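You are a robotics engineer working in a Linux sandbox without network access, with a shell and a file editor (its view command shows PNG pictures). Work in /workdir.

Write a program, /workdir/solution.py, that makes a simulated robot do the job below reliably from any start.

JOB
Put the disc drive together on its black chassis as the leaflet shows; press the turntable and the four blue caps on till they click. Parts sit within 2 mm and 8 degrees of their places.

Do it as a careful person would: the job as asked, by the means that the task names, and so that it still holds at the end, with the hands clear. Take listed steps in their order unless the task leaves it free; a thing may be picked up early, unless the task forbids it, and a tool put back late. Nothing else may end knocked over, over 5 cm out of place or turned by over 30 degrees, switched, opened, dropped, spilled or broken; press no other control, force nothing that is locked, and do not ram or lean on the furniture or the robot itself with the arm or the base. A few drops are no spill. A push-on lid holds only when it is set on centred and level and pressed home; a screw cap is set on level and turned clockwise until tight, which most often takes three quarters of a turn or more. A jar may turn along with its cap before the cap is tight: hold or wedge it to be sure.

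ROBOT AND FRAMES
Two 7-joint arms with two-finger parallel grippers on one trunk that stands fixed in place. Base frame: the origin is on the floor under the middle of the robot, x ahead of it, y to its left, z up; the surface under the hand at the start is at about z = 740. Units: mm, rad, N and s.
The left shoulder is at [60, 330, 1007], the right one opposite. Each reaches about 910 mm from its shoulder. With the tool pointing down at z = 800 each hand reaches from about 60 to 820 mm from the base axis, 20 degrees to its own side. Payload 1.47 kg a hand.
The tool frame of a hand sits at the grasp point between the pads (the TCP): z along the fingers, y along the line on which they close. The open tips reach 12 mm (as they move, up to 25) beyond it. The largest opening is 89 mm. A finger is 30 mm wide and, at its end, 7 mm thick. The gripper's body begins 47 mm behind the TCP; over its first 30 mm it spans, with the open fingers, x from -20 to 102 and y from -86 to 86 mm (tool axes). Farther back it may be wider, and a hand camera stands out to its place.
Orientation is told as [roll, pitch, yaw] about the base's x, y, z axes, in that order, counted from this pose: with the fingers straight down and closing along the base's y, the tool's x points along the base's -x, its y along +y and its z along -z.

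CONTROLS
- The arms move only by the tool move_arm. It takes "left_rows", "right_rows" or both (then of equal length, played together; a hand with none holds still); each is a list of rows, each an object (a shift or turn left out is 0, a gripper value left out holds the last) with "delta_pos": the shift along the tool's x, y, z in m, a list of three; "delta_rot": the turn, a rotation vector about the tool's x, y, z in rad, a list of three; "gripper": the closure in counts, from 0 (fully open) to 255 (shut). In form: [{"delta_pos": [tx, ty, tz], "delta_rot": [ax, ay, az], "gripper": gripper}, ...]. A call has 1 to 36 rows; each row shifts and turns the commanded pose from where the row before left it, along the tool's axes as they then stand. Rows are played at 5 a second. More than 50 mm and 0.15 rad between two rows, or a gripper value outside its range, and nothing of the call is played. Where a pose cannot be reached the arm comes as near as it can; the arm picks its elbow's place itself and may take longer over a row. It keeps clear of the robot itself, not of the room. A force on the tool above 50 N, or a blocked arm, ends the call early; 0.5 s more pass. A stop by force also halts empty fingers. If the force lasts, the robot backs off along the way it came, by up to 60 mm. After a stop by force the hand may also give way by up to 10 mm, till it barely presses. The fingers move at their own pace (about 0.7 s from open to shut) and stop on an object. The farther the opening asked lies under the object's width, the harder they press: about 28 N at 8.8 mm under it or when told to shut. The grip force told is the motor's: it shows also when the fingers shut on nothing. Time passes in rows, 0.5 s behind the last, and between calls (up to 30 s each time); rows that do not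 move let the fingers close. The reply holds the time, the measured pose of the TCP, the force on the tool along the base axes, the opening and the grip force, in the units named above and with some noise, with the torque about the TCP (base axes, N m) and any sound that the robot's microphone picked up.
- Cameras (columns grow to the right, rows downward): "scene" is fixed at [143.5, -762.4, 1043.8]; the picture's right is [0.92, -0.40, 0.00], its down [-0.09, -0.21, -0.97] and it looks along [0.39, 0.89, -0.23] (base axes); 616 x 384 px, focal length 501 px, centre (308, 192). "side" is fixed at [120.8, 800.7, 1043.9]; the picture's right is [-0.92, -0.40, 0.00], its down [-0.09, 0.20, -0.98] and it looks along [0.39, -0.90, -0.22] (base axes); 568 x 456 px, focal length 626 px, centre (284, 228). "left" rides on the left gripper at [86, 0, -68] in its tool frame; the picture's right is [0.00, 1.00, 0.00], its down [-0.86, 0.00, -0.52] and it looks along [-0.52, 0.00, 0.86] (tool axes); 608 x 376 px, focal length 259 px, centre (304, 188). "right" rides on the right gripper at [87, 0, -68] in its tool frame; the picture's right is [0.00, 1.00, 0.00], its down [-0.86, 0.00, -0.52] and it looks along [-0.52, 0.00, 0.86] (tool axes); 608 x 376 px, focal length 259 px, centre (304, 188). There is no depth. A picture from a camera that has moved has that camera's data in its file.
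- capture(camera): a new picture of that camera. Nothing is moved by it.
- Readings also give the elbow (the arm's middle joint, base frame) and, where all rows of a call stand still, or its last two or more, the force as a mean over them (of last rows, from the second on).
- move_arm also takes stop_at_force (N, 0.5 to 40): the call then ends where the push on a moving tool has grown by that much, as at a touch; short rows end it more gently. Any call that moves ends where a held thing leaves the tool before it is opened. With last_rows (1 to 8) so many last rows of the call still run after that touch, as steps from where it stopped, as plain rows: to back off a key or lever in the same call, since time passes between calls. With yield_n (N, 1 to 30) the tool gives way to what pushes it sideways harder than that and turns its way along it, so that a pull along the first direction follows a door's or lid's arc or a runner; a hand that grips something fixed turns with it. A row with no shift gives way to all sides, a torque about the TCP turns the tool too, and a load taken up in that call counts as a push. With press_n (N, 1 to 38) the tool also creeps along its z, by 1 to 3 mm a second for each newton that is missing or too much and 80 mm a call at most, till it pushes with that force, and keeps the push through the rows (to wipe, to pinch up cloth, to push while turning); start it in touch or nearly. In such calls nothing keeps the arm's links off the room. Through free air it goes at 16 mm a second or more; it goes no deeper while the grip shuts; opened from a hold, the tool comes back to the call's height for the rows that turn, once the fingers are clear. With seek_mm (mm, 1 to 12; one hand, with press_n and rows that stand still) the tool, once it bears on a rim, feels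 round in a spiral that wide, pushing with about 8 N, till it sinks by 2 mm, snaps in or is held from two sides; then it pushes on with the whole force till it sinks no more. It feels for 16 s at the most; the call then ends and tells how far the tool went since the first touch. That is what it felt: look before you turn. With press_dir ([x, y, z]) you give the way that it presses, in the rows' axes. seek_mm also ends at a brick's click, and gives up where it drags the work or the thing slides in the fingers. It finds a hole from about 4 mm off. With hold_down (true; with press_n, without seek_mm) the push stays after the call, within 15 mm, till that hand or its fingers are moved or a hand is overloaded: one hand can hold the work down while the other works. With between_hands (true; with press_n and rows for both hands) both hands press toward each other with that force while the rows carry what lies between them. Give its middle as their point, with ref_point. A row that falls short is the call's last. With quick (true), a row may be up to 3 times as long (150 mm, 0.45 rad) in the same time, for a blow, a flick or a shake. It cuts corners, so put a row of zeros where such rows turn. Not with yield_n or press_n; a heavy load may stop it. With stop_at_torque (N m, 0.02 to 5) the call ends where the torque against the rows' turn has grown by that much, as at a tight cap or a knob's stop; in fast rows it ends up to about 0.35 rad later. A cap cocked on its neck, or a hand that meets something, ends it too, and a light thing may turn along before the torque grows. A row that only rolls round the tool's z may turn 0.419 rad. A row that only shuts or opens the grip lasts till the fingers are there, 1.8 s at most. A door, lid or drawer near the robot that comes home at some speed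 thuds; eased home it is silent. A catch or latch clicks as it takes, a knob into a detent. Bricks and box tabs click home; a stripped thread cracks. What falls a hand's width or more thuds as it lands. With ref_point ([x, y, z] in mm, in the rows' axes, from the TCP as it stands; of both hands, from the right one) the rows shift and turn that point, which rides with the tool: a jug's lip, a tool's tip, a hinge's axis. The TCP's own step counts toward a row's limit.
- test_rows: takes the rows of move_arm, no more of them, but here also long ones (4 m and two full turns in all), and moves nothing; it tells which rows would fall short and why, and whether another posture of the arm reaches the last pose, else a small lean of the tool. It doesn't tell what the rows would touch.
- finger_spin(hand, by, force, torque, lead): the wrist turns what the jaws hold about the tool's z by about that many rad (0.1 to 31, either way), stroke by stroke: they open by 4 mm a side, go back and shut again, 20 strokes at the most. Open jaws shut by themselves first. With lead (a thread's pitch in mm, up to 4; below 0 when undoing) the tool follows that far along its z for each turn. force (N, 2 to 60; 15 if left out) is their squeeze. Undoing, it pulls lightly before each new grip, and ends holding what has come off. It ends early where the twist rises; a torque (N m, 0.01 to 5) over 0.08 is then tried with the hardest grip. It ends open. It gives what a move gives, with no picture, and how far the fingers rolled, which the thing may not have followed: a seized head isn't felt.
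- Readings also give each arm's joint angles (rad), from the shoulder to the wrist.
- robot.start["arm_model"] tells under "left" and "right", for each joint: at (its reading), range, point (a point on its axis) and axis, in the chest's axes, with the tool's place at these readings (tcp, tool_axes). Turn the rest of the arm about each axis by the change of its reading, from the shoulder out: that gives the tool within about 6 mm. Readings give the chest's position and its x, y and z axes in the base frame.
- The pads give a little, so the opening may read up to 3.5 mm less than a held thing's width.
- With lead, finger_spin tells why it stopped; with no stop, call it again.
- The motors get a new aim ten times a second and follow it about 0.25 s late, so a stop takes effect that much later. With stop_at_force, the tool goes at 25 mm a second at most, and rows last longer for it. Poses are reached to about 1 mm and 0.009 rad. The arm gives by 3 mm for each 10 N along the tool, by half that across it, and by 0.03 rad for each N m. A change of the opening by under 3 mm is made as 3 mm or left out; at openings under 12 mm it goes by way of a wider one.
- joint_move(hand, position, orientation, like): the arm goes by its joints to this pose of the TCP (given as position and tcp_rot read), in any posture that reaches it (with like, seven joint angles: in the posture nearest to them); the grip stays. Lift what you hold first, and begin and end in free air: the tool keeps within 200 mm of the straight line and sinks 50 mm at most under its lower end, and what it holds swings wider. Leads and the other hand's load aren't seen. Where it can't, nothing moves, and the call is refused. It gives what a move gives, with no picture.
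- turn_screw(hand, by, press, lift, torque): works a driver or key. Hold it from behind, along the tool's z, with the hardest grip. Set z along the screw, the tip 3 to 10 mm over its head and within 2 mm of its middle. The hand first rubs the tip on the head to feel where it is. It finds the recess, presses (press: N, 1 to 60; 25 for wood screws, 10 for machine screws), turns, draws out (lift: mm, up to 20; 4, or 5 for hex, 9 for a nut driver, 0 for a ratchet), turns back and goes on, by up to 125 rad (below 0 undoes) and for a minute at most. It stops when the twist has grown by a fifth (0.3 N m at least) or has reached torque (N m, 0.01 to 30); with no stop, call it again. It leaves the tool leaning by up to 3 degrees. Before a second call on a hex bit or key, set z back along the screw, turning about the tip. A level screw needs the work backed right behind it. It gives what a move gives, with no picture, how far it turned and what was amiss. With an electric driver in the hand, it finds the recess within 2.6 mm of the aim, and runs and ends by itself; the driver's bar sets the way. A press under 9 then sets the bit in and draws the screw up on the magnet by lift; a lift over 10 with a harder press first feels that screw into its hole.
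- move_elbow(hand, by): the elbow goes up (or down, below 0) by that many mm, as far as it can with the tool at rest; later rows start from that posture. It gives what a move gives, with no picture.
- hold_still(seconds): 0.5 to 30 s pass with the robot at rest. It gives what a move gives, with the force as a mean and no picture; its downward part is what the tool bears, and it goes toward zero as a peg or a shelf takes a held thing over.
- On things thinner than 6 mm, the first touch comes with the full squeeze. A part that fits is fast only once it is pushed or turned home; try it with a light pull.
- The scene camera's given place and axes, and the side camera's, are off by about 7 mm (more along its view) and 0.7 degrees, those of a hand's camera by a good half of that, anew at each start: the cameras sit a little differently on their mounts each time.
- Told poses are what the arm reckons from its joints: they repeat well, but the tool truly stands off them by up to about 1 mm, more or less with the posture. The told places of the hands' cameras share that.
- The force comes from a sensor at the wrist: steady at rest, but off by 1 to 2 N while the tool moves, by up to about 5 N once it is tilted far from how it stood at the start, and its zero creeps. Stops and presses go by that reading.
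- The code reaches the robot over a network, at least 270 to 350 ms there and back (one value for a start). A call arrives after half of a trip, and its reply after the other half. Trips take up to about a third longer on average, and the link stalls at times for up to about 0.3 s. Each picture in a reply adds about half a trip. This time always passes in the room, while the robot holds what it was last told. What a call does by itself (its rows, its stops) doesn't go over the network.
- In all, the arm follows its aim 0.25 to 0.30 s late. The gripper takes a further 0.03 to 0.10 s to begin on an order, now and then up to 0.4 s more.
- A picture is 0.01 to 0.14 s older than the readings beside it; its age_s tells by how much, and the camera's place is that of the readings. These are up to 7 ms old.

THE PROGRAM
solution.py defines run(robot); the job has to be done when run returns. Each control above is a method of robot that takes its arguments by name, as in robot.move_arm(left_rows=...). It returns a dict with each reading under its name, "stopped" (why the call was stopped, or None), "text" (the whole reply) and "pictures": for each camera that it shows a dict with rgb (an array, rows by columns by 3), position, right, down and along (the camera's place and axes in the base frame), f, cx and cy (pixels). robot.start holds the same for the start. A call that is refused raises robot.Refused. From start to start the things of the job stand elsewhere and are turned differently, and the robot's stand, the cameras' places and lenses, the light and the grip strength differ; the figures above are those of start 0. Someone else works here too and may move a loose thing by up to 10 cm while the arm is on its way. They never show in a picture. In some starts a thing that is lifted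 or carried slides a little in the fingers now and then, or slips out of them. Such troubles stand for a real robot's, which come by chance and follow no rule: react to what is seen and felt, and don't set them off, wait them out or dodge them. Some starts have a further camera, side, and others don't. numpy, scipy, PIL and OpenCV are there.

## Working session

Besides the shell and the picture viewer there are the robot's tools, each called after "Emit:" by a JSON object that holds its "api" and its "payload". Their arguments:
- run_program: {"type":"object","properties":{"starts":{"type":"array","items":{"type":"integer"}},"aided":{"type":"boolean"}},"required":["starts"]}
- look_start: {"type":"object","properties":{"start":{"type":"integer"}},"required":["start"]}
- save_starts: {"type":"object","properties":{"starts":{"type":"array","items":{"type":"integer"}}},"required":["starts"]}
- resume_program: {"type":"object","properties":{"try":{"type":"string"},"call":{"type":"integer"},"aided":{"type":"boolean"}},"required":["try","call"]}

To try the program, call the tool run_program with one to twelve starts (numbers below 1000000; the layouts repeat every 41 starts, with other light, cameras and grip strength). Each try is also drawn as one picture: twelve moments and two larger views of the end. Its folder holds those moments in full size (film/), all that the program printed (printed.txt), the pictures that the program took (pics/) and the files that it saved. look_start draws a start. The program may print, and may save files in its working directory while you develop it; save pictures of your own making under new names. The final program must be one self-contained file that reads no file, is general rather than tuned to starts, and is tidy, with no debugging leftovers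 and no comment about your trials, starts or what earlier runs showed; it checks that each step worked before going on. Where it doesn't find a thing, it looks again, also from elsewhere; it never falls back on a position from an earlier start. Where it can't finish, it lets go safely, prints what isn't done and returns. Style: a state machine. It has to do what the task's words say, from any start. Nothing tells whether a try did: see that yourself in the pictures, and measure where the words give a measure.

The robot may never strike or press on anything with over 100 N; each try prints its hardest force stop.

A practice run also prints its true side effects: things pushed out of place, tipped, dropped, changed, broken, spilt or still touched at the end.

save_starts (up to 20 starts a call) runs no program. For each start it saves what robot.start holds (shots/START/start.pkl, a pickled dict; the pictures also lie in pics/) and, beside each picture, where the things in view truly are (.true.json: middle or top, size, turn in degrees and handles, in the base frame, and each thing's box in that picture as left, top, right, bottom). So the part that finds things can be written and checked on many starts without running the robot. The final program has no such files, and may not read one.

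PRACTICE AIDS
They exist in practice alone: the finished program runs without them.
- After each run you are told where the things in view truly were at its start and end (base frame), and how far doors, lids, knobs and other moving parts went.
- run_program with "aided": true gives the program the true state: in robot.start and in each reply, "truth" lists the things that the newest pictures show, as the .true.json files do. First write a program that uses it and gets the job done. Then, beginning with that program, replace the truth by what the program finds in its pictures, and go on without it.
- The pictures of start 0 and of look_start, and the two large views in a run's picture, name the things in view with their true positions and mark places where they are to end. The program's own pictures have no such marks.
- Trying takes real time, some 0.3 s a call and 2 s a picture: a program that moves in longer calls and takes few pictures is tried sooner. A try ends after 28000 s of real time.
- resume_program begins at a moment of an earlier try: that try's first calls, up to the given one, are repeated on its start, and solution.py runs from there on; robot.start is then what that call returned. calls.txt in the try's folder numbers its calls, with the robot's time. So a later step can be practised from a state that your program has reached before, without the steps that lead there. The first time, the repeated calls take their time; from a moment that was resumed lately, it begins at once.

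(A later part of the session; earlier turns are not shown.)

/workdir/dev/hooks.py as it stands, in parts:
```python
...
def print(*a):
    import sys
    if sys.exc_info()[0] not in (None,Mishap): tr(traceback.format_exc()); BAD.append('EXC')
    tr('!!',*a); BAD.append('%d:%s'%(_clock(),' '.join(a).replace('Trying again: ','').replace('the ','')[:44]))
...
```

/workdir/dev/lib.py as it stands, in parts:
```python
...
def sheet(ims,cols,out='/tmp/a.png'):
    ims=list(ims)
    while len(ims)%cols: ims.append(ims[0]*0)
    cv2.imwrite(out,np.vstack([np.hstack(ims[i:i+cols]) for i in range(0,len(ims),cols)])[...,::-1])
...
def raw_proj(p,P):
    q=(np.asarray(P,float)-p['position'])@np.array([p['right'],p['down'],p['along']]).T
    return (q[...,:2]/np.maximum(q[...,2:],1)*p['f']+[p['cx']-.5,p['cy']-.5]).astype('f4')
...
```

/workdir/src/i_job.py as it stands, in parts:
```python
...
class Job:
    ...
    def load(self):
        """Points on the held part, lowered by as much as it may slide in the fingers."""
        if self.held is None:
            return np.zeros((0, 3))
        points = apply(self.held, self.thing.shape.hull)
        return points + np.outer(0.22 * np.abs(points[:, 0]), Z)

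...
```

Emit:
{"api": "run_program", "payload": {"starts": [328,331,334,337,339,344,347,349,354,363,366,367], "aided": false}}

```text
start 328: the program ran to its end; ended at 1266 s after 776 calls; force stops 0; side effects: none; picture: runs/021_start328/film.png
truly, at the start (base frame, mm): rubber damper middle [372.0, 130.0, 746.0], turned 145.0 degrees; rubber damper middle [481.0, 90.0, 754.0], turned -81.0 degrees; rubber damper middle [450.0, -6.0, 754.0], turned 138.0 degrees; rubber damper middle [432.0, -47.0, 754.0], turned 73.0 degrees; steel deck middle [475.0, 320.0, 758.0], turned 99.0 degrees; spindle motor middle [676.0, -146.0, 760.0], turned -34.0 degrees; feed motor middle [448.0, -140.0, 757.0], turned 120.0 degrees; small gear middle [662.0, -211.0, 754.0], turned -125.0 degrees; large gear middle [712.0, -45.0, 746.0], turned 99.0 degrees; laser sled middle [507.0, -140.0, 756.0], turned 89.0 degrees; retaining cap middle [625.0, 150.0, 754.0], turned -35.0 degrees; retaining cap middle [533.0, -334.0, 754.0], turned 109.0 degrees; retaining cap middle [540.0, -194.0, 754.0], turned 91.0 degrees; retaining cap middle [627.0, -209.0, 754.0], turned 62.0 degrees; turntable middle [380.0, -319.0, 752.0], turned -110.0 degrees; green antistatic board middle [541.0, 0.0, 747.0], turned -90.0 degrees
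truly, at the end (base frame, mm): rubber damper middle [625.0, -54.0, 758.0], turned 114.0 degrees; rubber damper middle [543.0, -54.0, 758.0], turned -114.0 degrees; rubber damper middle [542.0, 56.0, 758.0], turned 131.0 degrees; rubber damper middle [625.0, 56.0, 758.0], turned 68.0 degrees; steel deck middle [584.0, 1.0, 774.0], turned -90.0 degrees; spindle motor middle [588.0, 34.0, 778.0], turned -16.0 degrees; feed motor middle [553.0, 29.0, 775.0], turned 126.0 degrees; small gear middle [551.0, 11.0, 779.0], turned -92.0 degrees; large gear middle [555.0, -11.0, 779.0], turned 36.0 degrees; laser sled middle [588.0, -21.0, 776.0], turned 91.0 degrees; retaining cap middle [542.0, -54.0, 772.0], turned -56.0 degrees; retaining cap middle [624.0, -54.0, 772.0], turned 137.0 degrees; retaining cap middle [624.0, 56.0, 772.0], turned 119.0 degrees; retaining cap middle [542.0, 56.0, 772.0], turned 88.0 degrees; turntable middle [588.0, 34.0, 788.0], turned -80.0 degrees; yellow duster middle [585.0, -564.0, 762.0], its own corners [[638.0, -509.0, 741.0], [683.0, -594.0, 743.0], [553.0, -532.0, 792.0], [533.0, -489.0, 741.0]], 20% lying open
Trying again: the damper is not where it was.
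The drive is assembled.

start 331: the program ran to its end; ended at 1249 s after 775 calls; force stops 0; side effects: none; picture: runs/021_start331/film.png
truly, at the start (base frame, mm): rubber damper middle [474.0, 45.0, 754.0], turned 143.0 degrees; rubber damper middle [485.0, -91.0, 754.0], turned 150.0 degrees; rubber damper middle [376.0, -59.0, 746.0], turned 123.0 degrees; rubber damper middle [373.0, 98.0, 746.0], turned -101.0 degrees; steel deck middle [584.0, 230.0, 763.0], turned 60.0 degrees; spindle motor middle [644.0, 76.0, 760.0], turned 36.0 degrees; feed motor middle [375.0, -312.0, 749.0], turned -167.0 degrees; small gear middle [371.0, -206.0, 746.0], turned -65.0 degrees; large gear middle [618.0, -307.0, 754.0], turned 38.0 degrees; laser sled middle [477.0, -32.0, 756.0], turned 62.0 degrees; retaining cap middle [450.0, -211.0, 754.0], turned -105.0 degrees; retaining cap middle [685.0, -111.0, 754.0], turned 92.0 degrees; retaining cap middle [491.0, -212.0, 754.0], turned -104.0 degrees; retaining cap middle [371.0, -100.0, 747.0], turned -84.0 degrees; turntable middle [681.0, -153.0, 754.0], turned 39.0 degrees; green antistatic board middle [541.0, -50.0, 747.0], turned -90.0 degrees
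truly, at the end (base frame, mm): rubber damper middle [625.0, 8.0, 758.0], turned 150.0 degrees; rubber damper middle [544.0, -102.0, 758.0], turned 148.0 degrees; rubber damper middle [543.0, 8.0, 758.0], turned -104.0 degrees; rubber damper middle [626.0, -102.0, 758.0], turned -124.0 degrees; steel deck middle [585.0, -48.0, 774.0], turned -90.0 degrees; spindle motor middle [588.0, -14.0, 778.0], turned 34.0 degrees; feed motor middle [554.0, -19.0, 775.0], turned -144.0 degrees; small gear middle [551.0, -37.0, 779.0], turned -23.0 degrees; large gear middle [555.0, -59.0, 779.0], turned 81.0 degrees; laser sled middle [589.0, -69.0, 776.0], turned 90.0 degrees; retaining cap middle [625.0, 8.0, 772.0], turned -97.0 degrees; retaining cap middle [544.0, -103.0, 772.0], turned 96.0 degrees; retaining cap middle [543.0, 7.0, 772.0], turned -87.0 degrees; retaining cap middle [626.0, -102.0, 772.0], turned -139.0 degrees; turntable middle [588.0, -14.0, 788.0], turned 47.0 degrees; yellow duster middle [585.0, -614.0, 762.0], its own corners [[638.0, -559.0, 741.0], [683.0, -644.0, 743.0], [553.0, -582.0, 792.0], [533.0, -539.0, 741.0]], 20% lying open
Trying again: the spindle motor is not where it was.
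The drive is assembled.

start 334: the program ran to its end; ended at 1147 s after 744 calls; force stops 0; side effects: none; picture: runs/021_start334/film.png
truly, at the start (base frame, mm): rubber damper middle [428.0, 58.0, 747.0], turned -92.0 degrees; rubber damper middle [542.0, 115.0, 754.0], turned 111.0 degrees; rubber damper middle [451.0, 112.0, 754.0], turned 100.0 degrees; rubber damper middle [760.0, -146.0, 746.0], turned -30.0 degrees; steel deck middle [635.0, 94.0, 765.0], turned -109.0 degrees; spindle motor middle [527.0, -77.0, 760.0], turned -164.0 degrees; feed motor middle [492.0, -320.0, 757.0], turned 75.0 degrees; small gear middle [452.0, -327.0, 754.0], turned -52.0 degrees; large gear middle [546.0, -412.0, 754.0], turned 85.0 degrees; laser sled middle [508.0, -130.0, 756.0], turned -101.0 degrees; retaining cap middle [709.0, -313.0, 754.0], turned 74.0 degrees; retaining cap middle [524.0, -20.0, 754.0], turned -168.0 degrees; retaining cap middle [670.0, -404.0, 754.0], turned 64.0 degrees; retaining cap middle [449.0, -244.0, 754.0], turned -87.0 degrees; turntable middle [544.0, -228.0, 754.0], turned -32.0 degrees; green antistatic board middle [591.0, -100.0, 747.0], turned -90.0 degrees
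truly, at the end (base frame, mm): rubber damper middle [677.0, -42.0, 758.0], turned -159.0 degrees; rubber damper middle [595.0, -42.0, 758.0], turned 95.0 degrees; rubber damper middle [677.0, -152.0, 758.0], turned 62.0 degrees; rubber damper middle [595.0, -152.0, 758.0], turned 39.0 degrees; steel deck middle [636.0, -97.0, 774.0], turned -90.0 degrees; spindle motor middle [640.0, -63.0, 778.0], turned -163.0 degrees; feed motor middle [605.0, -69.0, 775.0], turned 101.0 degrees; small gear middle [603.0, -86.0, 779.0], turned -23.0 degrees; large gear middle [607.0, -109.0, 779.0], turned 129.0 degrees; laser sled middle [640.0, -118.0, 776.0], turned -90.0 degrees; retaining cap middle [595.0, -152.0, 772.0], turned 90.0 degrees; retaining cap middle [677.0, -42.0, 772.0], turned 173.0 degrees; retaining cap middle [595.0, -42.0, 772.0], turned 97.0 degrees; retaining cap middle [677.0, -152.0, 772.0], turned -76.0 degrees; turntable middle [640.0, -63.0, 788.0], turned -23.0 degrees; yellow duster middle [635.0, -665.0, 762.0], its own corners [[688.0, -609.0, 741.0], [733.0, -694.0, 743.0], [603.0, -632.0, 792.0], [583.0, -589.0, 741.0]], 20% lying open
The drive is assembled.

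start 337: the program ran to its end; ended at 1344 s after 833 calls; force stops 0; side effects: none; picture: runs/021_start337/film.png
truly, at the start (base frame, mm): rubber damper middle [649.0, 166.0, 754.0], turned -42.0 degrees; rubber damper middle [466.0, 177.0, 754.0], turned 17.0 degrees; rubber damper middle [597.0, 274.0, 754.0], turned 145.0 degrees; rubber damper middle [613.0, -109.0, 754.0], turned -152.0 degrees; steel deck middle [698.0, 281.0, 763.0], turned -66.0 degrees; spindle motor middle [475.0, 75.0, 760.0], turned 47.0 degrees; feed motor middle [763.0, -48.0, 748.0], turned -89.0 degrees; small gear middle [426.0, 81.0, 746.0], turned -33.0 degrees; large gear middle [484.0, -1.0, 754.0], turned -62.0 degrees; laser sled middle [502.0, -146.0, 756.0], turned -154.0 degrees; retaining cap middle [505.0, 237.0, 754.0], turned -68.0 degrees; retaining cap middle [729.0, -247.0, 754.0], turned -106.0 degrees; retaining cap middle [643.0, -314.0, 746.0], turned -146.0 degrees; retaining cap middle [714.0, -180.0, 754.0], turned -64.0 degrees; turntable middle [424.0, 29.0, 750.0], turned -92.0 degrees; yellow duster middle [635.0, -515.0, 762.0], its own corners [[688.0, -459.0, 741.0], [733.0, -544.0, 743.0], [603.0, -482.0, 792.0], [583.0, -439.0, 741.0]], 20% lying open
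truly, at the end (base frame, mm): rubber damper middle [594.0, 105.0, 758.0], turned -51.0 degrees; rubber damper middle [675.0, -5.0, 758.0], turned 12.0 degrees; rubber damper middle [676.0, 105.0, 758.0], turned 131.0 degrees; rubber damper middle [593.0, -4.0, 758.0], turned -112.0 degrees; steel deck middle [634.0, 50.0, 774.0], turned -90.0 degrees; spindle motor middle [638.0, 83.0, 778.0], turned 59.0 degrees; feed motor middle [604.0, 78.0, 775.0], turned -124.0 degrees; small gear middle [601.0, 60.0, 779.0], turned 72.0 degrees; large gear middle [605.0, 37.0, 779.0], turned -61.0 degrees; laser sled middle [638.0, 28.0, 776.0], turned -90.0 degrees; retaining cap middle [675.0, -5.0, 772.0], turned -84.0 degrees; retaining cap middle [593.0, -5.0, 772.0], turned -80.0 degrees; retaining cap middle [594.0, 105.0, 772.0], turned 121.0 degrees; retaining cap middle [676.0, 105.0, 772.0], turned -41.0 degrees; turntable middle [638.0, 83.0, 788.0], turned -97.0 degrees; yellow duster middle [635.0, -515.0, 762.0], its own corners [[688.0, -459.0, 741.0], [733.0, -544.0, 743.0], [603.0, -482.0, 792.0], [583.0, -439.0, 741.0]], 20% lying open
Trying again: the damper is not where it was.
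The drive is assembled.

start 339: the program ran to its end; ended at 1323 s after 829 calls; force stops 0; side effects: none; picture: runs/021_start339/film.png
truly, at the start (base frame, mm): rubber damper middle [360.0, 253.0, 754.0], turned -36.0 degrees; rubber damper middle [445.0, 68.0, 754.0], turned 50.0 degrees; rubber damper middle [382.0, 288.0, 754.0], turned 110.0 degrees; rubber damper middle [631.0, -83.0, 754.0], turned 70.0 degrees; steel deck middle [515.0, 208.0, 765.0], turned -55.0 degrees; spindle motor middle [659.0, -161.0, 752.0], turned -78.0 degrees; feed motor middle [501.0, -379.0, 757.0], turned -167.0 degrees; small gear middle [383.0, -373.0, 754.0], turned 87.0 degrees; large gear middle [331.0, -351.0, 752.0], turned 77.0 degrees; laser sled middle [331.0, -193.0, 753.0], turned 58.0 degrees; retaining cap middle [416.0, -80.0, 754.0], turned -175.0 degrees; retaining cap middle [574.0, -396.0, 754.0], turned -158.0 degrees; retaining cap middle [532.0, -243.0, 754.0], turned 129.0 degrees; retaining cap middle [590.0, -327.0, 754.0], turned -6.0 degrees; turntable middle [515.0, 64.0, 754.0], turned -174.0 degrees; green antistatic board middle [491.0, -50.0, 747.0], turned -90.0 degrees
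truly, at the end (base frame, mm): rubber damper middle [494.0, 8.0, 758.0], turned -104.0 degrees; rubber damper middle [575.0, -102.0, 758.0], turned 25.0 degrees; rubber damper middle [493.0, -102.0, 758.0], turned 76.0 degrees; rubber damper middle [576.0, 7.0, 758.0], turned 118.0 degrees; steel deck middle [535.0, -47.0, 774.0], turned -90.0 degrees; spindle motor middle [539.0, -13.0, 778.0], turned -102.0 degrees; feed motor middle [504.0, -19.0, 775.0], turned -135.0 degrees; small gear middle [502.0, -36.0, 779.0], turned 124.0 degrees; large gear middle [505.0, -59.0, 779.0], turned 179.0 degrees; laser sled middle [539.0, -70.0, 776.0], turned 90.0 degrees; retaining cap middle [575.0, -103.0, 772.0], turned 168.0 degrees; retaining cap middle [494.0, 8.0, 772.0], turned -111.0 degrees; retaining cap middle [576.0, 7.0, 772.0], turned 158.0 degrees; retaining cap middle [493.0, -102.0, 772.0], turned 22.0 degrees; turntable middle [539.0, -13.0, 788.0], turned 179.0 degrees; yellow duster middle [535.0, -614.0, 762.0], its own corners [[588.0, -559.0, 741.0], [633.0, -644.0, 743.0], [503.0, -582.0, 792.0], [483.0, -539.0, 741.0]], 20% lying open
Trying again: the damper is not where it was.
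The drive is assembled.

start 344: the program ran to its end; ended at 1261 s after 783 calls; force stops 0; side effects: none; picture: runs/021_start344/film.png
truly, at the start (base frame, mm): rubber damper middle [489.0, 77.0, 754.0], turned -106.0 degrees; rubber damper middle [552.0, -139.0, 754.0], turned 135.0 degrees; rubber damper middle [622.0, -188.0, 754.0], turned -94.0 degrees; rubber damper middle [579.0, 278.0, 754.0], turned 88.0 degrees; steel deck middle [703.0, 266.0, 761.0], turned -53.0 degrees; spindle motor middle [674.0, -208.0, 760.0], turned 100.0 degrees; feed motor middle [767.0, -105.0, 757.0], turned 6.0 degrees; small gear middle [597.0, 99.0, 754.0], turned 99.0 degrees; large gear middle [530.0, -77.0, 754.0], turned -40.0 degrees; laser sled middle [578.0, -406.0, 753.0], turned 125.0 degrees; retaining cap middle [496.0, 31.0, 754.0], turned 116.0 degrees; retaining cap middle [487.0, 110.0, 754.0], turned -116.0 degrees; retaining cap middle [601.0, -247.0, 754.0], turned -174.0 degrees; retaining cap middle [469.0, -380.0, 747.0], turned -103.0 degrees; turntable middle [632.0, -310.0, 754.0], turned -8.0 degrees; green antistatic board middle [641.0, -50.0, 747.0], turned -90.0 degrees
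truly, at the end (base frame, mm): rubber damper middle [725.0, -104.0, 758.0], turned -127.0 degrees; rubber damper middle [726.0, 6.0, 758.0], turned 142.0 degrees; rubber damper middle [644.0, 7.0, 758.0], turned -89.0 degrees; rubber damper middle [643.0, -103.0, 758.0], turned 69.0 degrees; steel deck middle [685.0, -49.0, 774.0], turned -90.0 degrees; spindle motor middle [689.0, -15.0, 778.0], turned 106.0 degrees; feed motor middle [655.0, -20.0, 775.0], turned 56.0 degrees; small gear middle [652.0, -38.0, 779.0], turned 82.0 degrees; large gear middle [656.0, -61.0, 779.0], turned -48.0 degrees; laser sled middle [689.0, -72.0, 776.0], turned 90.0 degrees; retaining cap middle [644.0, 7.0, 772.0], turned 99.0 degrees; retaining cap middle [643.0, -103.0, 772.0], turned -139.0 degrees; retaining cap middle [726.0, 6.0, 772.0], turned -164.0 degrees; retaining cap middle [725.0, -104.0, 772.0], turned -143.0 degrees; turntable middle [689.0, -15.0, 788.0], turned 8.0 degrees; yellow duster middle [685.0, -615.0, 762.0], its own corners [[738.0, -559.0, 741.0], [783.0, -644.0, 743.0], [653.0, -582.0, 792.0], [633.0, -539.0, 741.0]], 20% lying open
Trying again: the deck slid in the fingers.
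Trying again: the feed motor slid in the fingers.
The drive is assembled.

start 347: the program ran to its end; ended at 1273 s after 786 calls; force stops 0; side effects: none; picture: runs/021_start347/film.png
truly, at the start (base frame, mm): rubber damper middle [539.0, 148.0, 754.0], turned 97.0 degrees; rubber damper middle [441.0, 77.0, 754.0], turned 69.0 degrees; rubber damper middle [400.0, -153.0, 754.0], turned 120.0 degrees; rubber damper middle [586.0, -246.0, 754.0], turned -136.0 degrees; steel deck middle [567.0, 67.0, 764.0], turned -175.0 degrees; spindle motor middle [646.0, -410.0, 760.0], turned 77.0 degrees; feed motor middle [517.0, -281.0, 757.0], turned -165.0 degrees; small gear middle [391.0, -30.0, 754.0], turned 145.0 degrees; large gear middle [671.0, -37.0, 754.0], turned 101.0 degrees; laser sled middle [440.0, -209.0, 756.0], turned 77.0 degrees; retaining cap middle [669.0, -75.0, 754.0], turned -12.0 degrees; retaining cap middle [704.0, -238.0, 747.0], turned -83.0 degrees; retaining cap middle [547.0, -227.0, 754.0], turned -102.0 degrees; retaining cap middle [428.0, -407.0, 754.0], turned 77.0 degrees; turntable middle [556.0, -462.0, 750.0], turned 82.0 degrees; green antistatic board middle [541.0, -100.0, 747.0], turned -90.0 degrees
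truly, at the end (base frame, mm): rubber damper middle [545.0, -153.0, 758.0], turned -21.0 degrees; rubber damper middle [627.0, -153.0, 758.0], turned 42.0 degrees; rubber damper middle [627.0, -43.0, 758.0], turned 109.0 degrees; rubber damper middle [545.0, -43.0, 758.0], turned -124.0 degrees; steel deck middle [587.0, -98.0, 774.0], turned -90.0 degrees; spindle motor middle [590.0, -64.0, 778.0], turned 119.0 degrees; feed motor middle [556.0, -70.0, 775.0], turned -131.0 degrees; small gear middle [554.0, -87.0, 779.0], turned 137.0 degrees; large gear middle [558.0, -109.0, 779.0], turned 96.0 degrees; laser sled middle [591.0, -119.0, 776.0], turned 90.0 degrees; retaining cap middle [545.0, -153.0, 772.0], turned -6.0 degrees; retaining cap middle [545.0, -43.0, 772.0], turned -11.0 degrees; retaining cap middle [627.0, -43.0, 772.0], turned -76.0 degrees; retaining cap middle [627.0, -153.0, 772.0], turned 105.0 degrees; turntable middle [590.0, -64.0, 788.0], turned 126.0 degrees; yellow duster middle [585.0, -664.0, 762.0], its own corners [[638.0, -609.0, 741.0], [683.0, -694.0, 743.0], [553.0, -632.0, 792.0], [533.0, -589.0, 741.0]], 20% lying open
The drive is assembled.

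start 349: the program ran to its end; ended at 1439 s after 855 calls; force stops 0; side effects: none; picture: runs/021_start349/film.png
truly, at the start (base frame, mm): rubber damper middle [572.0, 108.0, 754.0], turned 5.0 degrees; rubber damper middle [450.0, -89.0, 754.0], turned -24.0 degrees; rubber damper middle [413.0, 187.0, 754.0], turned -54.0 degrees; rubber damper middle [685.0, 169.0, 754.0], turned -62.0 degrees; steel deck middle [464.0, 335.0, 758.0], turned 93.0 degrees; spindle motor middle [364.0, -189.0, 752.0], turned -90.0 degrees; feed motor middle [469.0, -261.0, 757.0], turned 19.0 degrees; small gear middle [377.0, -54.0, 746.0], turned -75.0 degrees; large gear middle [702.0, -179.0, 752.0], turned -104.0 degrees; laser sled middle [588.0, -360.0, 753.0], turned 118.0 degrees; retaining cap middle [706.0, -234.0, 747.0], turned 82.0 degrees; retaining cap middle [686.0, -303.0, 754.0], turned -128.0 degrees; retaining cap middle [372.0, -246.0, 747.0], turned -90.0 degrees; retaining cap middle [400.0, 55.0, 754.0], turned 9.0 degrees; turntable middle [699.0, -74.0, 753.0], turned 84.0 degrees; green antistatic board middle [541.0, 0.0, 747.0], turned -90.0 degrees
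truly, at the end (base frame, mm): rubber damper middle [627.0, 53.0, 758.0], turned 9.0 degrees; rubber damper middle [545.0, 54.0, 758.0], turned -21.0 degrees; rubber damper middle [626.0, -57.0, 758.0], turned -67.0 degrees; rubber damper middle [544.0, -56.0, 758.0], turned -88.0 degrees; steel deck middle [586.0, -2.0, 774.0], turned -90.0 degrees; spindle motor middle [589.0, 32.0, 778.0], turned 2.0 degrees; feed motor middle [555.0, 27.0, 775.0], turned 34.0 degrees; small gear middle [552.0, 9.0, 779.0], turned 33.0 degrees; large gear middle [557.0, -13.0, 779.0], turned -74.0 degrees; laser sled middle [589.0, -23.0, 776.0], turned 90.0 degrees; retaining cap middle [545.0, 54.0, 772.0], turned 139.0 degrees; retaining cap middle [544.0, -56.0, 772.0], turned -98.0 degrees; retaining cap middle [626.0, -57.0, 772.0], turned -59.0 degrees; retaining cap middle [627.0, 53.0, 772.0], turned 13.0 degrees; turntable middle [589.0, 32.0, 788.0], turned 98.0 degrees; yellow duster middle [585.0, -564.0, 762.0], its own corners [[638.0, -509.0, 741.0], [683.0, -594.0, 743.0], [553.0, -532.0, 792.0], [533.0, -489.0, 741.0]], 20% lying open
The drive is assembled.

start 354: the program ran to its end; ended at 1292 s after 792 calls; force stops 0; side effects: none; picture: runs/021_start354/film.png
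truly, at the start (base frame, mm): rubber damper middle [669.0, 44.0, 754.0], turned -163.0 degrees; rubber damper middle [563.0, 183.0, 754.0], turned -117.0 degrees; rubber damper middle [733.0, 34.0, 754.0], turned -92.0 degrees; rubber damper middle [583.0, 218.0, 754.0], turned -112.0 degrees; steel deck middle [694.0, 212.0, 761.0], turned 82.0 degrees; spindle motor middle [618.0, -378.0, 760.0], turned 43.0 degrees; feed motor middle [734.0, -215.0, 757.0], turned -163.0 degrees; small gear middle [554.0, 38.0, 754.0], turned 173.0 degrees; large gear middle [624.0, 11.0, 754.0], turned -74.0 degrees; laser sled middle [799.0, -228.0, 756.0], turned 166.0 degrees; retaining cap middle [599.0, -174.0, 754.0], turned -170.0 degrees; retaining cap middle [559.0, -299.0, 754.0], turned 70.0 degrees; retaining cap middle [557.0, -122.0, 754.0], turned 129.0 degrees; retaining cap middle [774.0, -413.0, 754.0], turned 146.0 degrees; turntable middle [729.0, -420.0, 754.0], turned 98.0 degrees; green antistatic board middle [691.0, -100.0, 747.0], turned -90.0 degrees
truly, at the end (base frame, mm): rubber damper middle [777.0, -43.0, 758.0], turned -168.0 degrees; rubber damper middle [776.0, -153.0, 758.0], turned -163.0 degrees; rubber damper middle [693.0, -152.0, 758.0], turned 153.0 degrees; rubber damper middle [694.0, -42.0, 758.0], turned -123.0 degrees; steel deck middle [736.0, -98.0, 774.0], turned -90.0 degrees; spindle motor middle [739.0, -64.0, 778.0], turned 75.0 degrees; feed motor middle [705.0, -70.0, 775.0], turned 127.0 degrees; small gear middle [703.0, -87.0, 779.0], turned 155.0 degrees; large gear middle [707.0, -110.0, 779.0], turned -81.0 degrees; laser sled middle [740.0, -120.0, 776.0], turned -90.0 degrees; retaining cap middle [694.0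, -42.0, 772.0], turned -162.0 degrees; retaining cap middle [776.0, -153.0, 772.0], turned 71.0 degrees; retaining cap middle [776.0, -43.0, 772.0], turned 129.0 degrees; retaining cap middle [694.0, -152.0, 772.0], turned 171.0 degrees; turntable middle [739.0, -64.0, 788.0], turned 119.0 degrees
Trying again: the damper is not where it was.
The drive is assembled.

start 363: the program ran to its end; ended at 1242 s after 806 calls; force stops 0; side effects: none; picture: runs/021_start363/film.png
truly, at the start (base frame, mm): rubber damper middle [493.0, 182.0, 754.0], turned 52.0 degrees; rubber damper middle [487.0, 320.0, 754.0], turned 69.0 degrees; rubber damper middle [544.0, -78.0, 754.0], turned -110.0 degrees; rubber damper middle [569.0, 121.0, 754.0], turned 36.0 degrees; steel deck middle [696.0, 193.0, 763.0], turned 71.0 degrees; spindle motor middle [647.0, -125.0, 760.0], turned 20.0 degrees; feed motor middle [449.0, -77.0, 757.0], turned 39.0 degrees; small gear middle [570.0, -316.0, 754.0], turned -179.0 degrees; large gear middle [733.0, -22.0, 754.0], turned 126.0 degrees; laser sled middle [723.0, -150.0, 756.0], turned -57.0 degrees; retaining cap middle [443.0, -170.0, 754.0], turned -14.0 degrees; retaining cap middle [549.0, -196.0, 754.0], turned -59.0 degrees; retaining cap middle [419.0, -284.0, 747.0], turned 92.0 degrees; retaining cap middle [441.0, -3.0, 754.0], turned 8.0 degrees; turntable middle [651.0, -327.0, 754.0], turned 78.0 degrees; green antistatic board middle [591.0, 0.0, 747.0], turned -90.0 degrees
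truly, at the end (base frame, mm): rubber damper middle [676.0, 53.0, 758.0], turned 50.0 degrees; rubber damper middle [676.0, -56.0, 758.0], turned 45.0 degrees; rubber damper middle [594.0, -56.0, 758.0], turned -154.0 degrees; rubber damper middle [594.0, 54.0, 758.0], turned 34.0 degrees; steel deck middle [635.0, -1.0, 774.0], turned -90.0 degrees; spindle motor middle [639.0, 32.0, 778.0], turned 27.0 degrees; feed motor middle [604.0, 26.0, 775.0], turned 24.0 degrees; small gear middle [602.0, 10.0, 779.0], turned -145.0 degrees; large gear middle [606.0, -13.0, 779.0], turned 95.0 degrees; laser sled middle [640.0, -24.0, 776.0], turned 90.0 degrees; retaining cap middle [676.0, 53.0, 772.0], turned 6.0 degrees; retaining cap middle [594.0, -56.0, 772.0], turned -51.0 degrees; retaining cap middle [676.0, -57.0, 772.0], turned 142.0 degrees; retaining cap middle [594.0, 54.0, 772.0], turned 10.0 degrees; turntable middle [639.0, 32.0, 788.0], turned 115.0 degrees; yellow duster middle [635.0, -565.0, 762.0], its own corners [[688.0, -509.0, 741.0], [733.0, -594.0, 743.0], [603.0, -532.0, 792.0], [583.0, -489.0, 741.0]], 20% lying open
Trying again: the feed motor is not where it was.
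The drive is assembled.

start 366: the program ran to its end; ended at 3136 s after 1651 calls; force stops 0; side effects: none; picture: runs/021_start366/film.png
truly, at the start (base frame, mm): rubber damper middle [622.0, 98.0, 754.0], turned 52.0 degrees; rubber damper middle [557.0, -138.0, 754.0], turned -155.0 degrees; rubber damper middle [624.0, -157.0, 754.0], turned 11.0 degrees; rubber damper middle [538.0, -299.0, 754.0], turned 76.0 degrees; steel deck middle [730.0, 176.0, 763.0], turned 11.0 degrees; spindle motor middle [857.0, -38.0, 756.0], turned 130.0 degrees; feed motor middle [537.0, -345.0, 757.0], turned -3.0 degrees; small gear middle [702.0, -389.0, 754.0], turned -21.0 degrees; large gear middle [818.0, -358.0, 754.0], turned -86.0 degrees; laser sled middle [597.0, -438.0, 756.0], turned -93.0 degrees; retaining cap middle [723.0, -327.0, 754.0], turned -40.0 degrees; retaining cap middle [601.0, -15.0, 754.0], turned -140.0 degrees; retaining cap middle [641.0, -214.0, 754.0], turned -128.0 degrees; retaining cap middle [695.0, -204.0, 754.0], turned -105.0 degrees; turntable middle [527.0, -239.0, 750.0], turned -25.0 degrees
truly, at the end (base frame, mm): rubber damper middle [772.0, -154.0, 758.0], turned 27.0 degrees; rubber damper middle [691.0, -44.0, 758.0], turned -151.0 degrees; rubber damper middle [690.0, -154.0, 758.0], turned 16.0 degrees; rubber damper middle [773.0, -44.0, 758.0], turned 97.0 degrees; steel deck middle [732.0, -99.0, 774.0], turned -91.0 degrees; spindle motor middle [736.0, -65.0, 778.0], turned 141.0 degrees; feed motor middle [701.0, -71.0, 775.0], turned 19.0 degrees; small gear middle [699.0, -88.0, 779.0], turned 7.0 degrees; large gear middle [703.0, -111.0, 779.0], turned -109.0 degrees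; laser sled middle [736.0, -121.0, 776.0], turned -91.0 degrees; retaining cap middle [723.0, -327.0, 754.0], turned -40.0 degrees; retaining cap middle [601.0, -15.0, 754.0], turned -140.0 degrees; retaining cap middle [641.0, -214.0, 754.0], turned -128.0 degrees; retaining cap middle [695.0, -204.0, 754.0], turned -105.0 degrees; turntable middle [589.0, -78.0, 754.0], turned 8.0 degrees
Trying again: the turntable is not where it was.
Trying again: the turntable can't be gripped as it lies.
Trying again: the turntable can't be gripped as it lies.
Trying again: the turntable can't be gripped as it lies.
Trying again: the turntable is not where it was.
Trying again: the turntable is not where it was.
Trying again: the turntable can't be gripped as it lies.
Trying again: the turntable is not where it was.
Trying again: the turntable is not where it was.
Trying again: the turntable can't be gripped as it lies.
Trying again: the turntable can't be gripped as it lies.
Trying again: the turntable can't be gripped as it lies.
Trying again: the turntable can't be gripped as it lies.
Trying again: the turntable is not where it was.
Trying again: the turntable is not where it was.
Trying again: the turntable can't be gripped as it lies.
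Trying again: the turntable is not where it was.
Trying again: the turntable is not where it was.
Trying again: the turntable can't be gripped as it lies.
Not done: turntable, cap, cap, cap, cap.

start 367: the program ran to its end; ended at 1381 s after 830 calls; force stops 0; side effects: none; picture: runs/021_start367/film.png
truly, at the start (base frame, mm): rubber damper middle [560.0, 125.0, 754.0], turned -15.0 degrees; rubber damper middle [486.0, 152.0, 754.0], turned -61.0 degrees; rubber damper middle [443.0, 295.0, 754.0], turned 13.0 degrees; rubber damper middle [684.0, 80.0, 754.0], turned 35.0 degrees; steel deck middle [580.0, 318.0, 760.0], turned 27.0 degrees; spindle motor middle [387.0, -61.0, 760.0], turned 153.0 degrees; feed motor middle [726.0, -46.0, 748.0], turned 91.0 degrees; small gear middle [662.0, -222.0, 754.0], turned 90.0 degrees; large gear middle [429.0, -250.0, 754.0], turned -179.0 degrees; laser sled middle [698.0, -97.0, 753.0], turned -79.0 degrees; retaining cap middle [387.0, 85.0, 754.0], turned -1.0 degrees; retaining cap middle [586.0, -253.0, 754.0], turned 81.0 degrees; retaining cap middle [705.0, -337.0, 746.0], turned -53.0 degrees; retaining cap middle [657.0, -363.0, 746.0], turned -74.0 degrees; turntable middle [458.0, -321.0, 754.0], turned 69.0 degrees; green antistatic board middle [541.0, 0.0, 747.0], turned -90.0 degrees
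truly, at the end (base frame, mm): rubber damper middle [542.0, 55.0, 758.0], turned -19.0 degrees; rubber damper middle [624.0, 54.0, 758.0], turned -110.0 degrees; rubber damper middle [624.0, -55.0, 758.0], turned -19.0 degrees; rubber damper middle [541.0, -56.0, 758.0], turned -20.0 degrees; steel deck middle [583.0, -1.0, 774.0], turned -90.0 degrees; spindle motor middle [587.0, 33.0, 778.0], turned 161.0 degrees; feed motor middle [552.0, 27.0, 775.0], turned 76.0 degrees; small gear middle [550.0, 9.0, 779.0], turned 114.0 degrees; large gear middle [554.0, -13.0, 779.0], turned -140.0 degrees; laser sled middle [587.0, -23.0, 776.0], turned 90.0 degrees; retaining cap middle [624.0, -55.0, 772.0], turned -20.0 degrees; retaining cap middle [624.0, 55.0, 772.0], turned 106.0 degrees; retaining cap middle [542.0, -56.0, 772.0], turned -30.0 degrees; retaining cap middle [542.0, 54.0, 772.0], turned 94.0 degrees; turntable middle [587.0, 33.0, 788.0], turned 101.0 degrees; yellow duster middle [585.0, -564.0, 762.0], its own corners [[638.0, -509.0, 741.0], [683.0, -594.0, 743.0], [553.0, -532.0, 792.0], [533.0, -489.0, 741.0]], 20% lying open
Trying again: the damper is not where it was.
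The drive is assembled.
```

```bash
cd /workdir; ls runs/021_start366/pics | wc -l; ls runs/021_start366/pics | sed -n '1,6p;$p'; cat runs/021_start366/pics/$(ls runs/021_start366/pics | grep json | sed -n 200p); echo; python - <<'E'
import json,glob,numpy as np
for f in sorted(glob.glob('runs/021_start366/pics/*.json'))[118:215]:
    d=json.load(open(f)); print(f.split('/')[-1][:-5],np.round(d['position']).astype(int).tolist(),end='; ')
E
```

```text
944
000_left.json
000_left.png
000_right.json
000_right.png
000_scene.json
000_scene.png
997_left.png
{"position": [616.1, -88.8, 975.7], "right": [0.9467, -0.3222, 0.0053], "down": [-0.3139, -0.9185, 0.2407], "along": [-0.0727, -0.2296, -0.9706], "f": 258.9, "cx": 304.0, "cy": 188.0, "age_s": 0.111}
1277_left [711, -43, 918]; 1280_left [794, -23, 904]; 1286_left [594, -112, 1013]; 1289_left [597, 68, 1012]; 1292_left [599, 247, 1013]; 1295_left [792, 249, 1013]; 1298_left [792, 70, 1013]; 129_right [531, -386, 873]; 1301_left [764, -36, 1004]; 1307_right [792, -88, 1006]; 1310_right [792, -267, 1006]; 1313_right [796, -448, 1006]; 1316_right [602, -447, 1005]; 1319_right [599, -266, 1006]; 1323_right [595, -88, 1005]; 1329_left [407, 156, 889]; 1332_left [491, 186, 921]; 1335_left [555, 125, 890]; 133_right [589, -293, 897]; 1341_left [614, -109, 984]; 1344_left [618, 35, 983]; 1347_left [620, 180, 982]; 1350_left [772, 180, 983]; 1353_left [771, 35, 982]; 1356_left [748, -43, 975]; 1361_right [770, -88, 974]; 1364_right [773, -234, 976]; 1367_right [774, -379, 976]; 1370_right [622, -379, 976]; 1373_right [620, -233, 976]; 1376_right [617, -88, 975]; 137_right [588, -292, 871]; 1380_right [552, 151, 886]; 1383_right [483, 86, 920]; 1386_right [394, 120, 885]; 1392_right [779, -89, 990]; 1395_right [778, -249, 990]; 1398_right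 [781, -409, 990]; 1401_right [605, -408, 990]; 1404_right [603, -248, 990]; 1407_right [600, -90, 990]; 1412_left [602, -110, 998]; 1415_left [602, 50, 998]; 1418_left [605, 210, 998]; 1421_left [780, 210, 998]; 1424_left [783, 52, 998]; 1427_left [756, -40, 989]; 142_right [816, -19, 910]; 1430_left [790, -23, 944]; 1433_left [676, -17, 942]; 1436_left [639, -125, 942]; 1439_left [647, -130, 894]; 1442_left [676, -50, 911]; 1445_left [763, -53, 896]; 1452_left [594, -112, 1012]; 1455_left [595, 67, 1012]; 1458_left [600, 248, 1013]; 1461_left [792, 248, 1013]; 1464_left [791, 69, 1013]; 1467_left [764, -36, 1004]; 1472_right [792, -90, 1006]; 1475_right [793, -268, 1006]; 1478_right [796, -449, 1006]; 1481_right [598, -446, 1005]; 1485_right [595, -266, 1005]; 1488_right [591, -88, 1007]; 1493_left [394, 139, 885]; 1496_left [482, 147, 917]; 1499_left [529, 72, 886]; 1505_left [615, -111, 982]; 1508_left [618, 35, 982]; 1511_left [620, 180, 982]; 1514_left [773, 180, 982]; 1517_left [771, 35, 983]; 151_right [808, -105, 887]; 1520_left [748, -44, 975]; 1525_right [770, -89, 976]; 1528_right [769, -233, 976]; 1532_right [772, -377, 976]; 1535_right [620, -376, 975]; 1538_right [620, -233, 976]; 1542_right [616, -89, 976]; 1546_right [553, 151, 885]; 1549_right [483, 86, 919]; 154_right [743, -51, 902]; 1552_right [394, 118, 885]; 1558_right [778, -87, 991]; 1561_right [778, -248, 991]; 1564_right [781, -408, 991]; 1567_right [605, -408, 991]; 1570_right [602, -249, 990]; 1573_right [600, -89, 991]; 1578_left [602, -109, 997]; 1581_left [602, 51, 998]; 1584_left [605, 210, 997]; 1587_left [779, 210, 998]; 158_right [772, 29, 887]; 
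```

View /workdir/runs/021_start366/film.png

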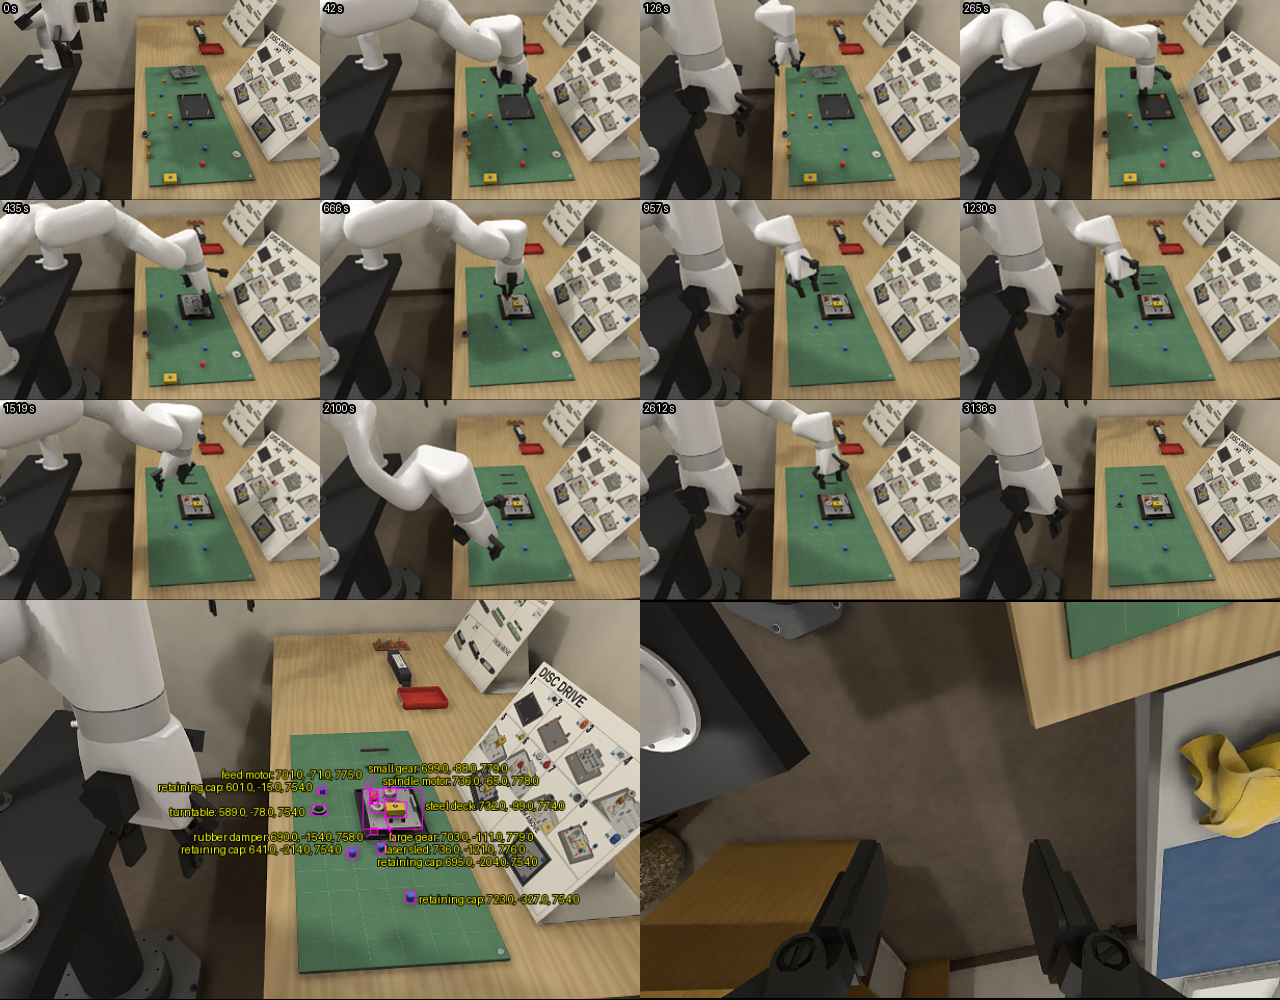

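```bash
cd /workdir; cat dev/lib.py | head -60; python - <<'E'
import json,glob,numpy as np
F=sorted(glob.glob('runs/021_start366/pics/*.json'),key=lambda f:int(f.split('/')[-1].split('_')[0]))
C={int(l.split()[0]):l.split()[1] for l in open('runs/021_start366/calls.txt') if l.split() and l.split()[0].isdigit()}
for f in F:
    n=int(f.split('/')[-1].split('_')[0])
    if 470<n<720:
        d=json.load(open(f)); p=np.array(d['position']); a=np.array(d['along']); q=p+a*(750-p[2])/a[2]
        print(f.split('/')[-1][:5],C.get(n),q[:2].round().astype(int).tolist(),end='; ')
E
```

```text
import glob,pickle,sys
for _f in sorted(glob.glob('/workdir/src/*.py')): exec(compile(open(_f).read(),_f,'exec'))
np.set_printoptions(linewidth=200,suppress=True,precision=2)
def draw(view,items,scale=3,box=None):
    im=cv2.resize(view.rgb.clip(0,255).astype('u1'),None,fx=scale,fy=scale,interpolation=cv2.INTER_CUBIC); pts=[]
    for it in items:
        o=Outline(view,*it); pts.append(o.pixels)
        for u in (o.pixels+.5)*scale: cv2.circle(im,tuple(np.int32(u)),1 if scale>3 else 0,(255,0,255),-1)
    if box:
        p=np.vstack(pts); c=(p.min(0)+p.max(0))/2*scale if len(p) else np.array([304,188])*scale; w,h=box
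        im=cv2.copyMakeBorder(im,h,h,w,w,0); x,y=np.int32(c)+[w//2,h//2]; im=im[y:y+h,x:x+w]
    return im
def sheet(ims,cols,out='/tmp/a.png'):
    ims=list(ims)
    while len(ims)%cols: ims.append(ims[0]*0)
    cv2.imwrite(out,np.vstack([np.hstack(ims[i:i+cols]) for i in range(0,len(ims),cols)])[...,::-1])
import json
def truth_of(s):
    seen={}
    for f in glob.glob(f'/workdir/shots/{s}/pics/*.true.json'):
        for t in json.load(open(f))['things']: seen[t['name'],tuple(t['centre'])]=t
    return list(seen.values())
def board_of(s):
    for t in truth_of(s):
        if 'board' in t['name']: return np.array(t['centre'][:2])
    for t in truth_of(s):
        if 'chassis' in t['name']: return np.array(t['centre'][:2])-[40,0]
def raw_proj(p,P):
    q=(np.asarray(P,float)-p['position'])@np.array([p['right'],p['down'],p['along']]).T
    return (q[...,:2]/np.maximum(q[...,2:],1)*p['f']+[p['cx']-.5,p['cy']-.5]).astype('f4')
NAMES={'rubber damper':DAMPERS,'steel deck':DECKS,'spindle motor':SPINDLE_MOTORS,'feed motor':FEED_MOTORS,'laser sled':SLEDS,'small gear':SMALL_GEARS,'large gear':LARGE_GEARS,'turntable':TURNTABLES,'retaining cap':CAPS}
BOARDS=pickle.load(open('/workdir/dev/boards.pkl','rb'))
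def true_frame(t,b):
    k=NAMES[t['name']]; c=np.array(t['centre'],float); d=c[:2]-b; o=np.abs(d)-[155,350]
    out=np.r_[np.sign(d)*(np.arange(2)==o.argmax()),0]
    if k is DECKS and o.max()<0: out=unit(np.r_[d-[50,200],0])
    R=turn(np.cross(Z,out)*np.radians(t.get('tilt',0)))@turn(Z*(np.radians(t['yaw']) if k.sides else 0))
    return pose(c-R@[0,0,t['size'][2]/2],R)
def log_of(run): return pickle.load(open(f'/workdir/runs/{run}/log.pkl','rb'))
def pic_of(e): return {**e['pic'],'rgb':cv2.imdecode(e['pic']['rgb'],1)}
def view_of(e): return View(pic_of(e),e['balance'],e['tool'],e['mount'],e['opening'])
KN={k.name:k for k in NAMES.values()}
def bench_of(e,chart=None):
    B=Bench.__new__(Bench); B.board,B.chassis=e['board'],e['chassis']; B.built={SEATS[s]:f for s,f in e['built'].items()}
    B.things=[Thing([KN[k] for k in K],f) for K,f in e['things']]; B.ground=Relief(np.full(MAP_SIZE,740.),[(BOARD,levelled(B.board))]); return B
def groups(L,state):
    out=[]
    for i,e in enumerate(L):
        if e['state']==state:
            if out and out[-1][-1]==i-1 and (state=='survey' and len(out[-1])<12 or state!='survey' and len(out[-1])<3): out[-1].append(i)
            else: out.append([i])
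    return out
def truths(E): return [t for t in {(t['name'],tuple(t['centre'])):t for e in E for t in e['truth'] or []}.values() if t['name'] in NAMES]
472_r 750.3 [632, -153]; 475_r 753.0 [626, -61]; 478_r 759.7 [787, -292]; 481_r 763.0 [753, -373]; 484_r 767.9 [822, -427]; 488_r 776.1 [850, -359]; 492_r 781.2 [855, -360]; 496_r 784.4 [727, -123]; 505_r 796.1 [670, -176]; 508_r 801.7 [609, -107]; 511_r 805.8 [671, -37]; 515_r 813.7 [533, -165]; 518_r 816.9 [455, -216]; 521_r 819.6 [495, -300]; 524_r 836.0 [549, -238]; 528_r 843.8 [553, -237]; 537_r 853.7 [593, -150]; 540_r 856.9 [516, -98]; 544_r 860.4 [558, -15]; 547_r 865.7 [619, -77]; 551_r 871.0 [629, -76]; 555_r 877.0 [752, -64]; 563_r 884.3 [713, -132]; 566_r 917.6 [660, -61]; 569_r 920.8 [714, 7]; 576_r 959.6 [760, -144]; 579_r 962.6 [760, -322]; 582_r 965.5 [750, -492]; 585_r 985.1 [569, -501]; 588_r 990.9 [581, -327]; 591_r 994.2 [594, -151]; 597_l 1000.6 [621, -51]; 600_l 1003.8 [607, 132]; 603_l 1007.2 [579, 310]; 607_l 1012.8 [756, 304]; 610_l 1017.4 [756, 125]; 613_l 1020.6 [768, -50]; 616_l 1023.9 [797, -32]; 619_l 1027.1 [683, -26]; 622_l 1030.3 [646, -135]; 626_l 1047.2 [681, -150]; 629_l 1050.1 [661, -57]; 632_l 1053.1 [746, -14]; 638_l 1088.6 [612, -52]; 641_l 1091.5 [599, 90]; 644_l 1112.4 [587, 228]; 647_l 1116.4 [741, 228]; 650_l 1119.6 [741, 85]; 654_l 1125.2 [753, -55]; 659_r 1129.5 [753, -142]; 662_r 1132.7 [752, -286]; 665_r 1135.9 [741, -425]; 668_r 1144.1 [580, -416]; 671_r 1147.3 [589, -279]; 674_r 1150.5 [599, -142]; 678_r 1154.2 [643, -65]; 681_r 1157.4 [680, -174]; 684_r 1160.9 [795, -166]; 688_r 1194.2 [791, -124]; 691_r 1197.2 [689, -130]; 694_r 1230.1 [657, -33]; 700_r 1235.8 [759, -145]; 703_r 1245.8 [759, -304]; 706_r 1249.8 [748, -459]; 709_r 1253.8 [601, -468]; 712_r 1257.2 [614, -307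]; 715_r 1260.4 [626, -144]; 
```

```bash
cd /workdir; cat >> dev/lib.py <<'E'
def run_pic(run,n):
    f=glob.glob(f'/workdir/runs/{run}/pics/{n:03d}_*.json')[0]; d=json.load(open(f)); d['rgb']=cv2.imread(f[:-4]+'png')[...,::-1].copy(); d['arm']=f.split('_')[-1][:-5]; return d
def run_nums(run): return sorted({int(f.split('/')[-1].split('_')[0]) for f in glob.glob(f'/workdir/runs/{run}/pics/*.json')})
def crop_at(p,P,r=60,scale=4,label=''):
    u=raw_proj(p,P); d=np.linalg.norm(np.array(p['position'])-P); h=max(int(r*p['f']/d),8)
    im=cv2.getRectSubPix(np.ascontiguousarray(p['rgb']),(2*h,2*h),(float(u[0]),float(u[1]))); im=cv2.resize(im,(100*scale,)*2,interpolation=cv2.INTER_CUBIC)
    return cv2.putText(im,str(label),(4,16),0,.55,(255,255,0),1)
E
rm -f /tmp/a.png; python - <<'E'
exec(open('dev/lib.py').read())
run='021_start366'
sheet([crop_at(run_pic(run,n),np.array([736,-65,785.]),60,4,n) for n in (551,555,563,566,569,616,619,622,626,629,632,688)],4)
E
sed -n 553,572p runs/021_start366/calls.txt
```

```text
553 873.9 s capture
554 874.4 s test_rows
555 877.0 s move_arm
556 877.3 s capture
557 877.9 s test_rows
558 880.2 s move_arm
559 880.5 s capture
560 881.1 s test_rows
561 883.5 s move_arm
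562 883.8 s capture
563 884.3 s test_rows
564 886.9 s move_arm
565 887.2 s capture
566 917.6 s test_rows
567 920.0 s move_arm
568 920.3 s capture
569 920.8 s test_rows
570 923.0 s move_arm
571 923.2 s capture
572 923.7 s test_rows
```

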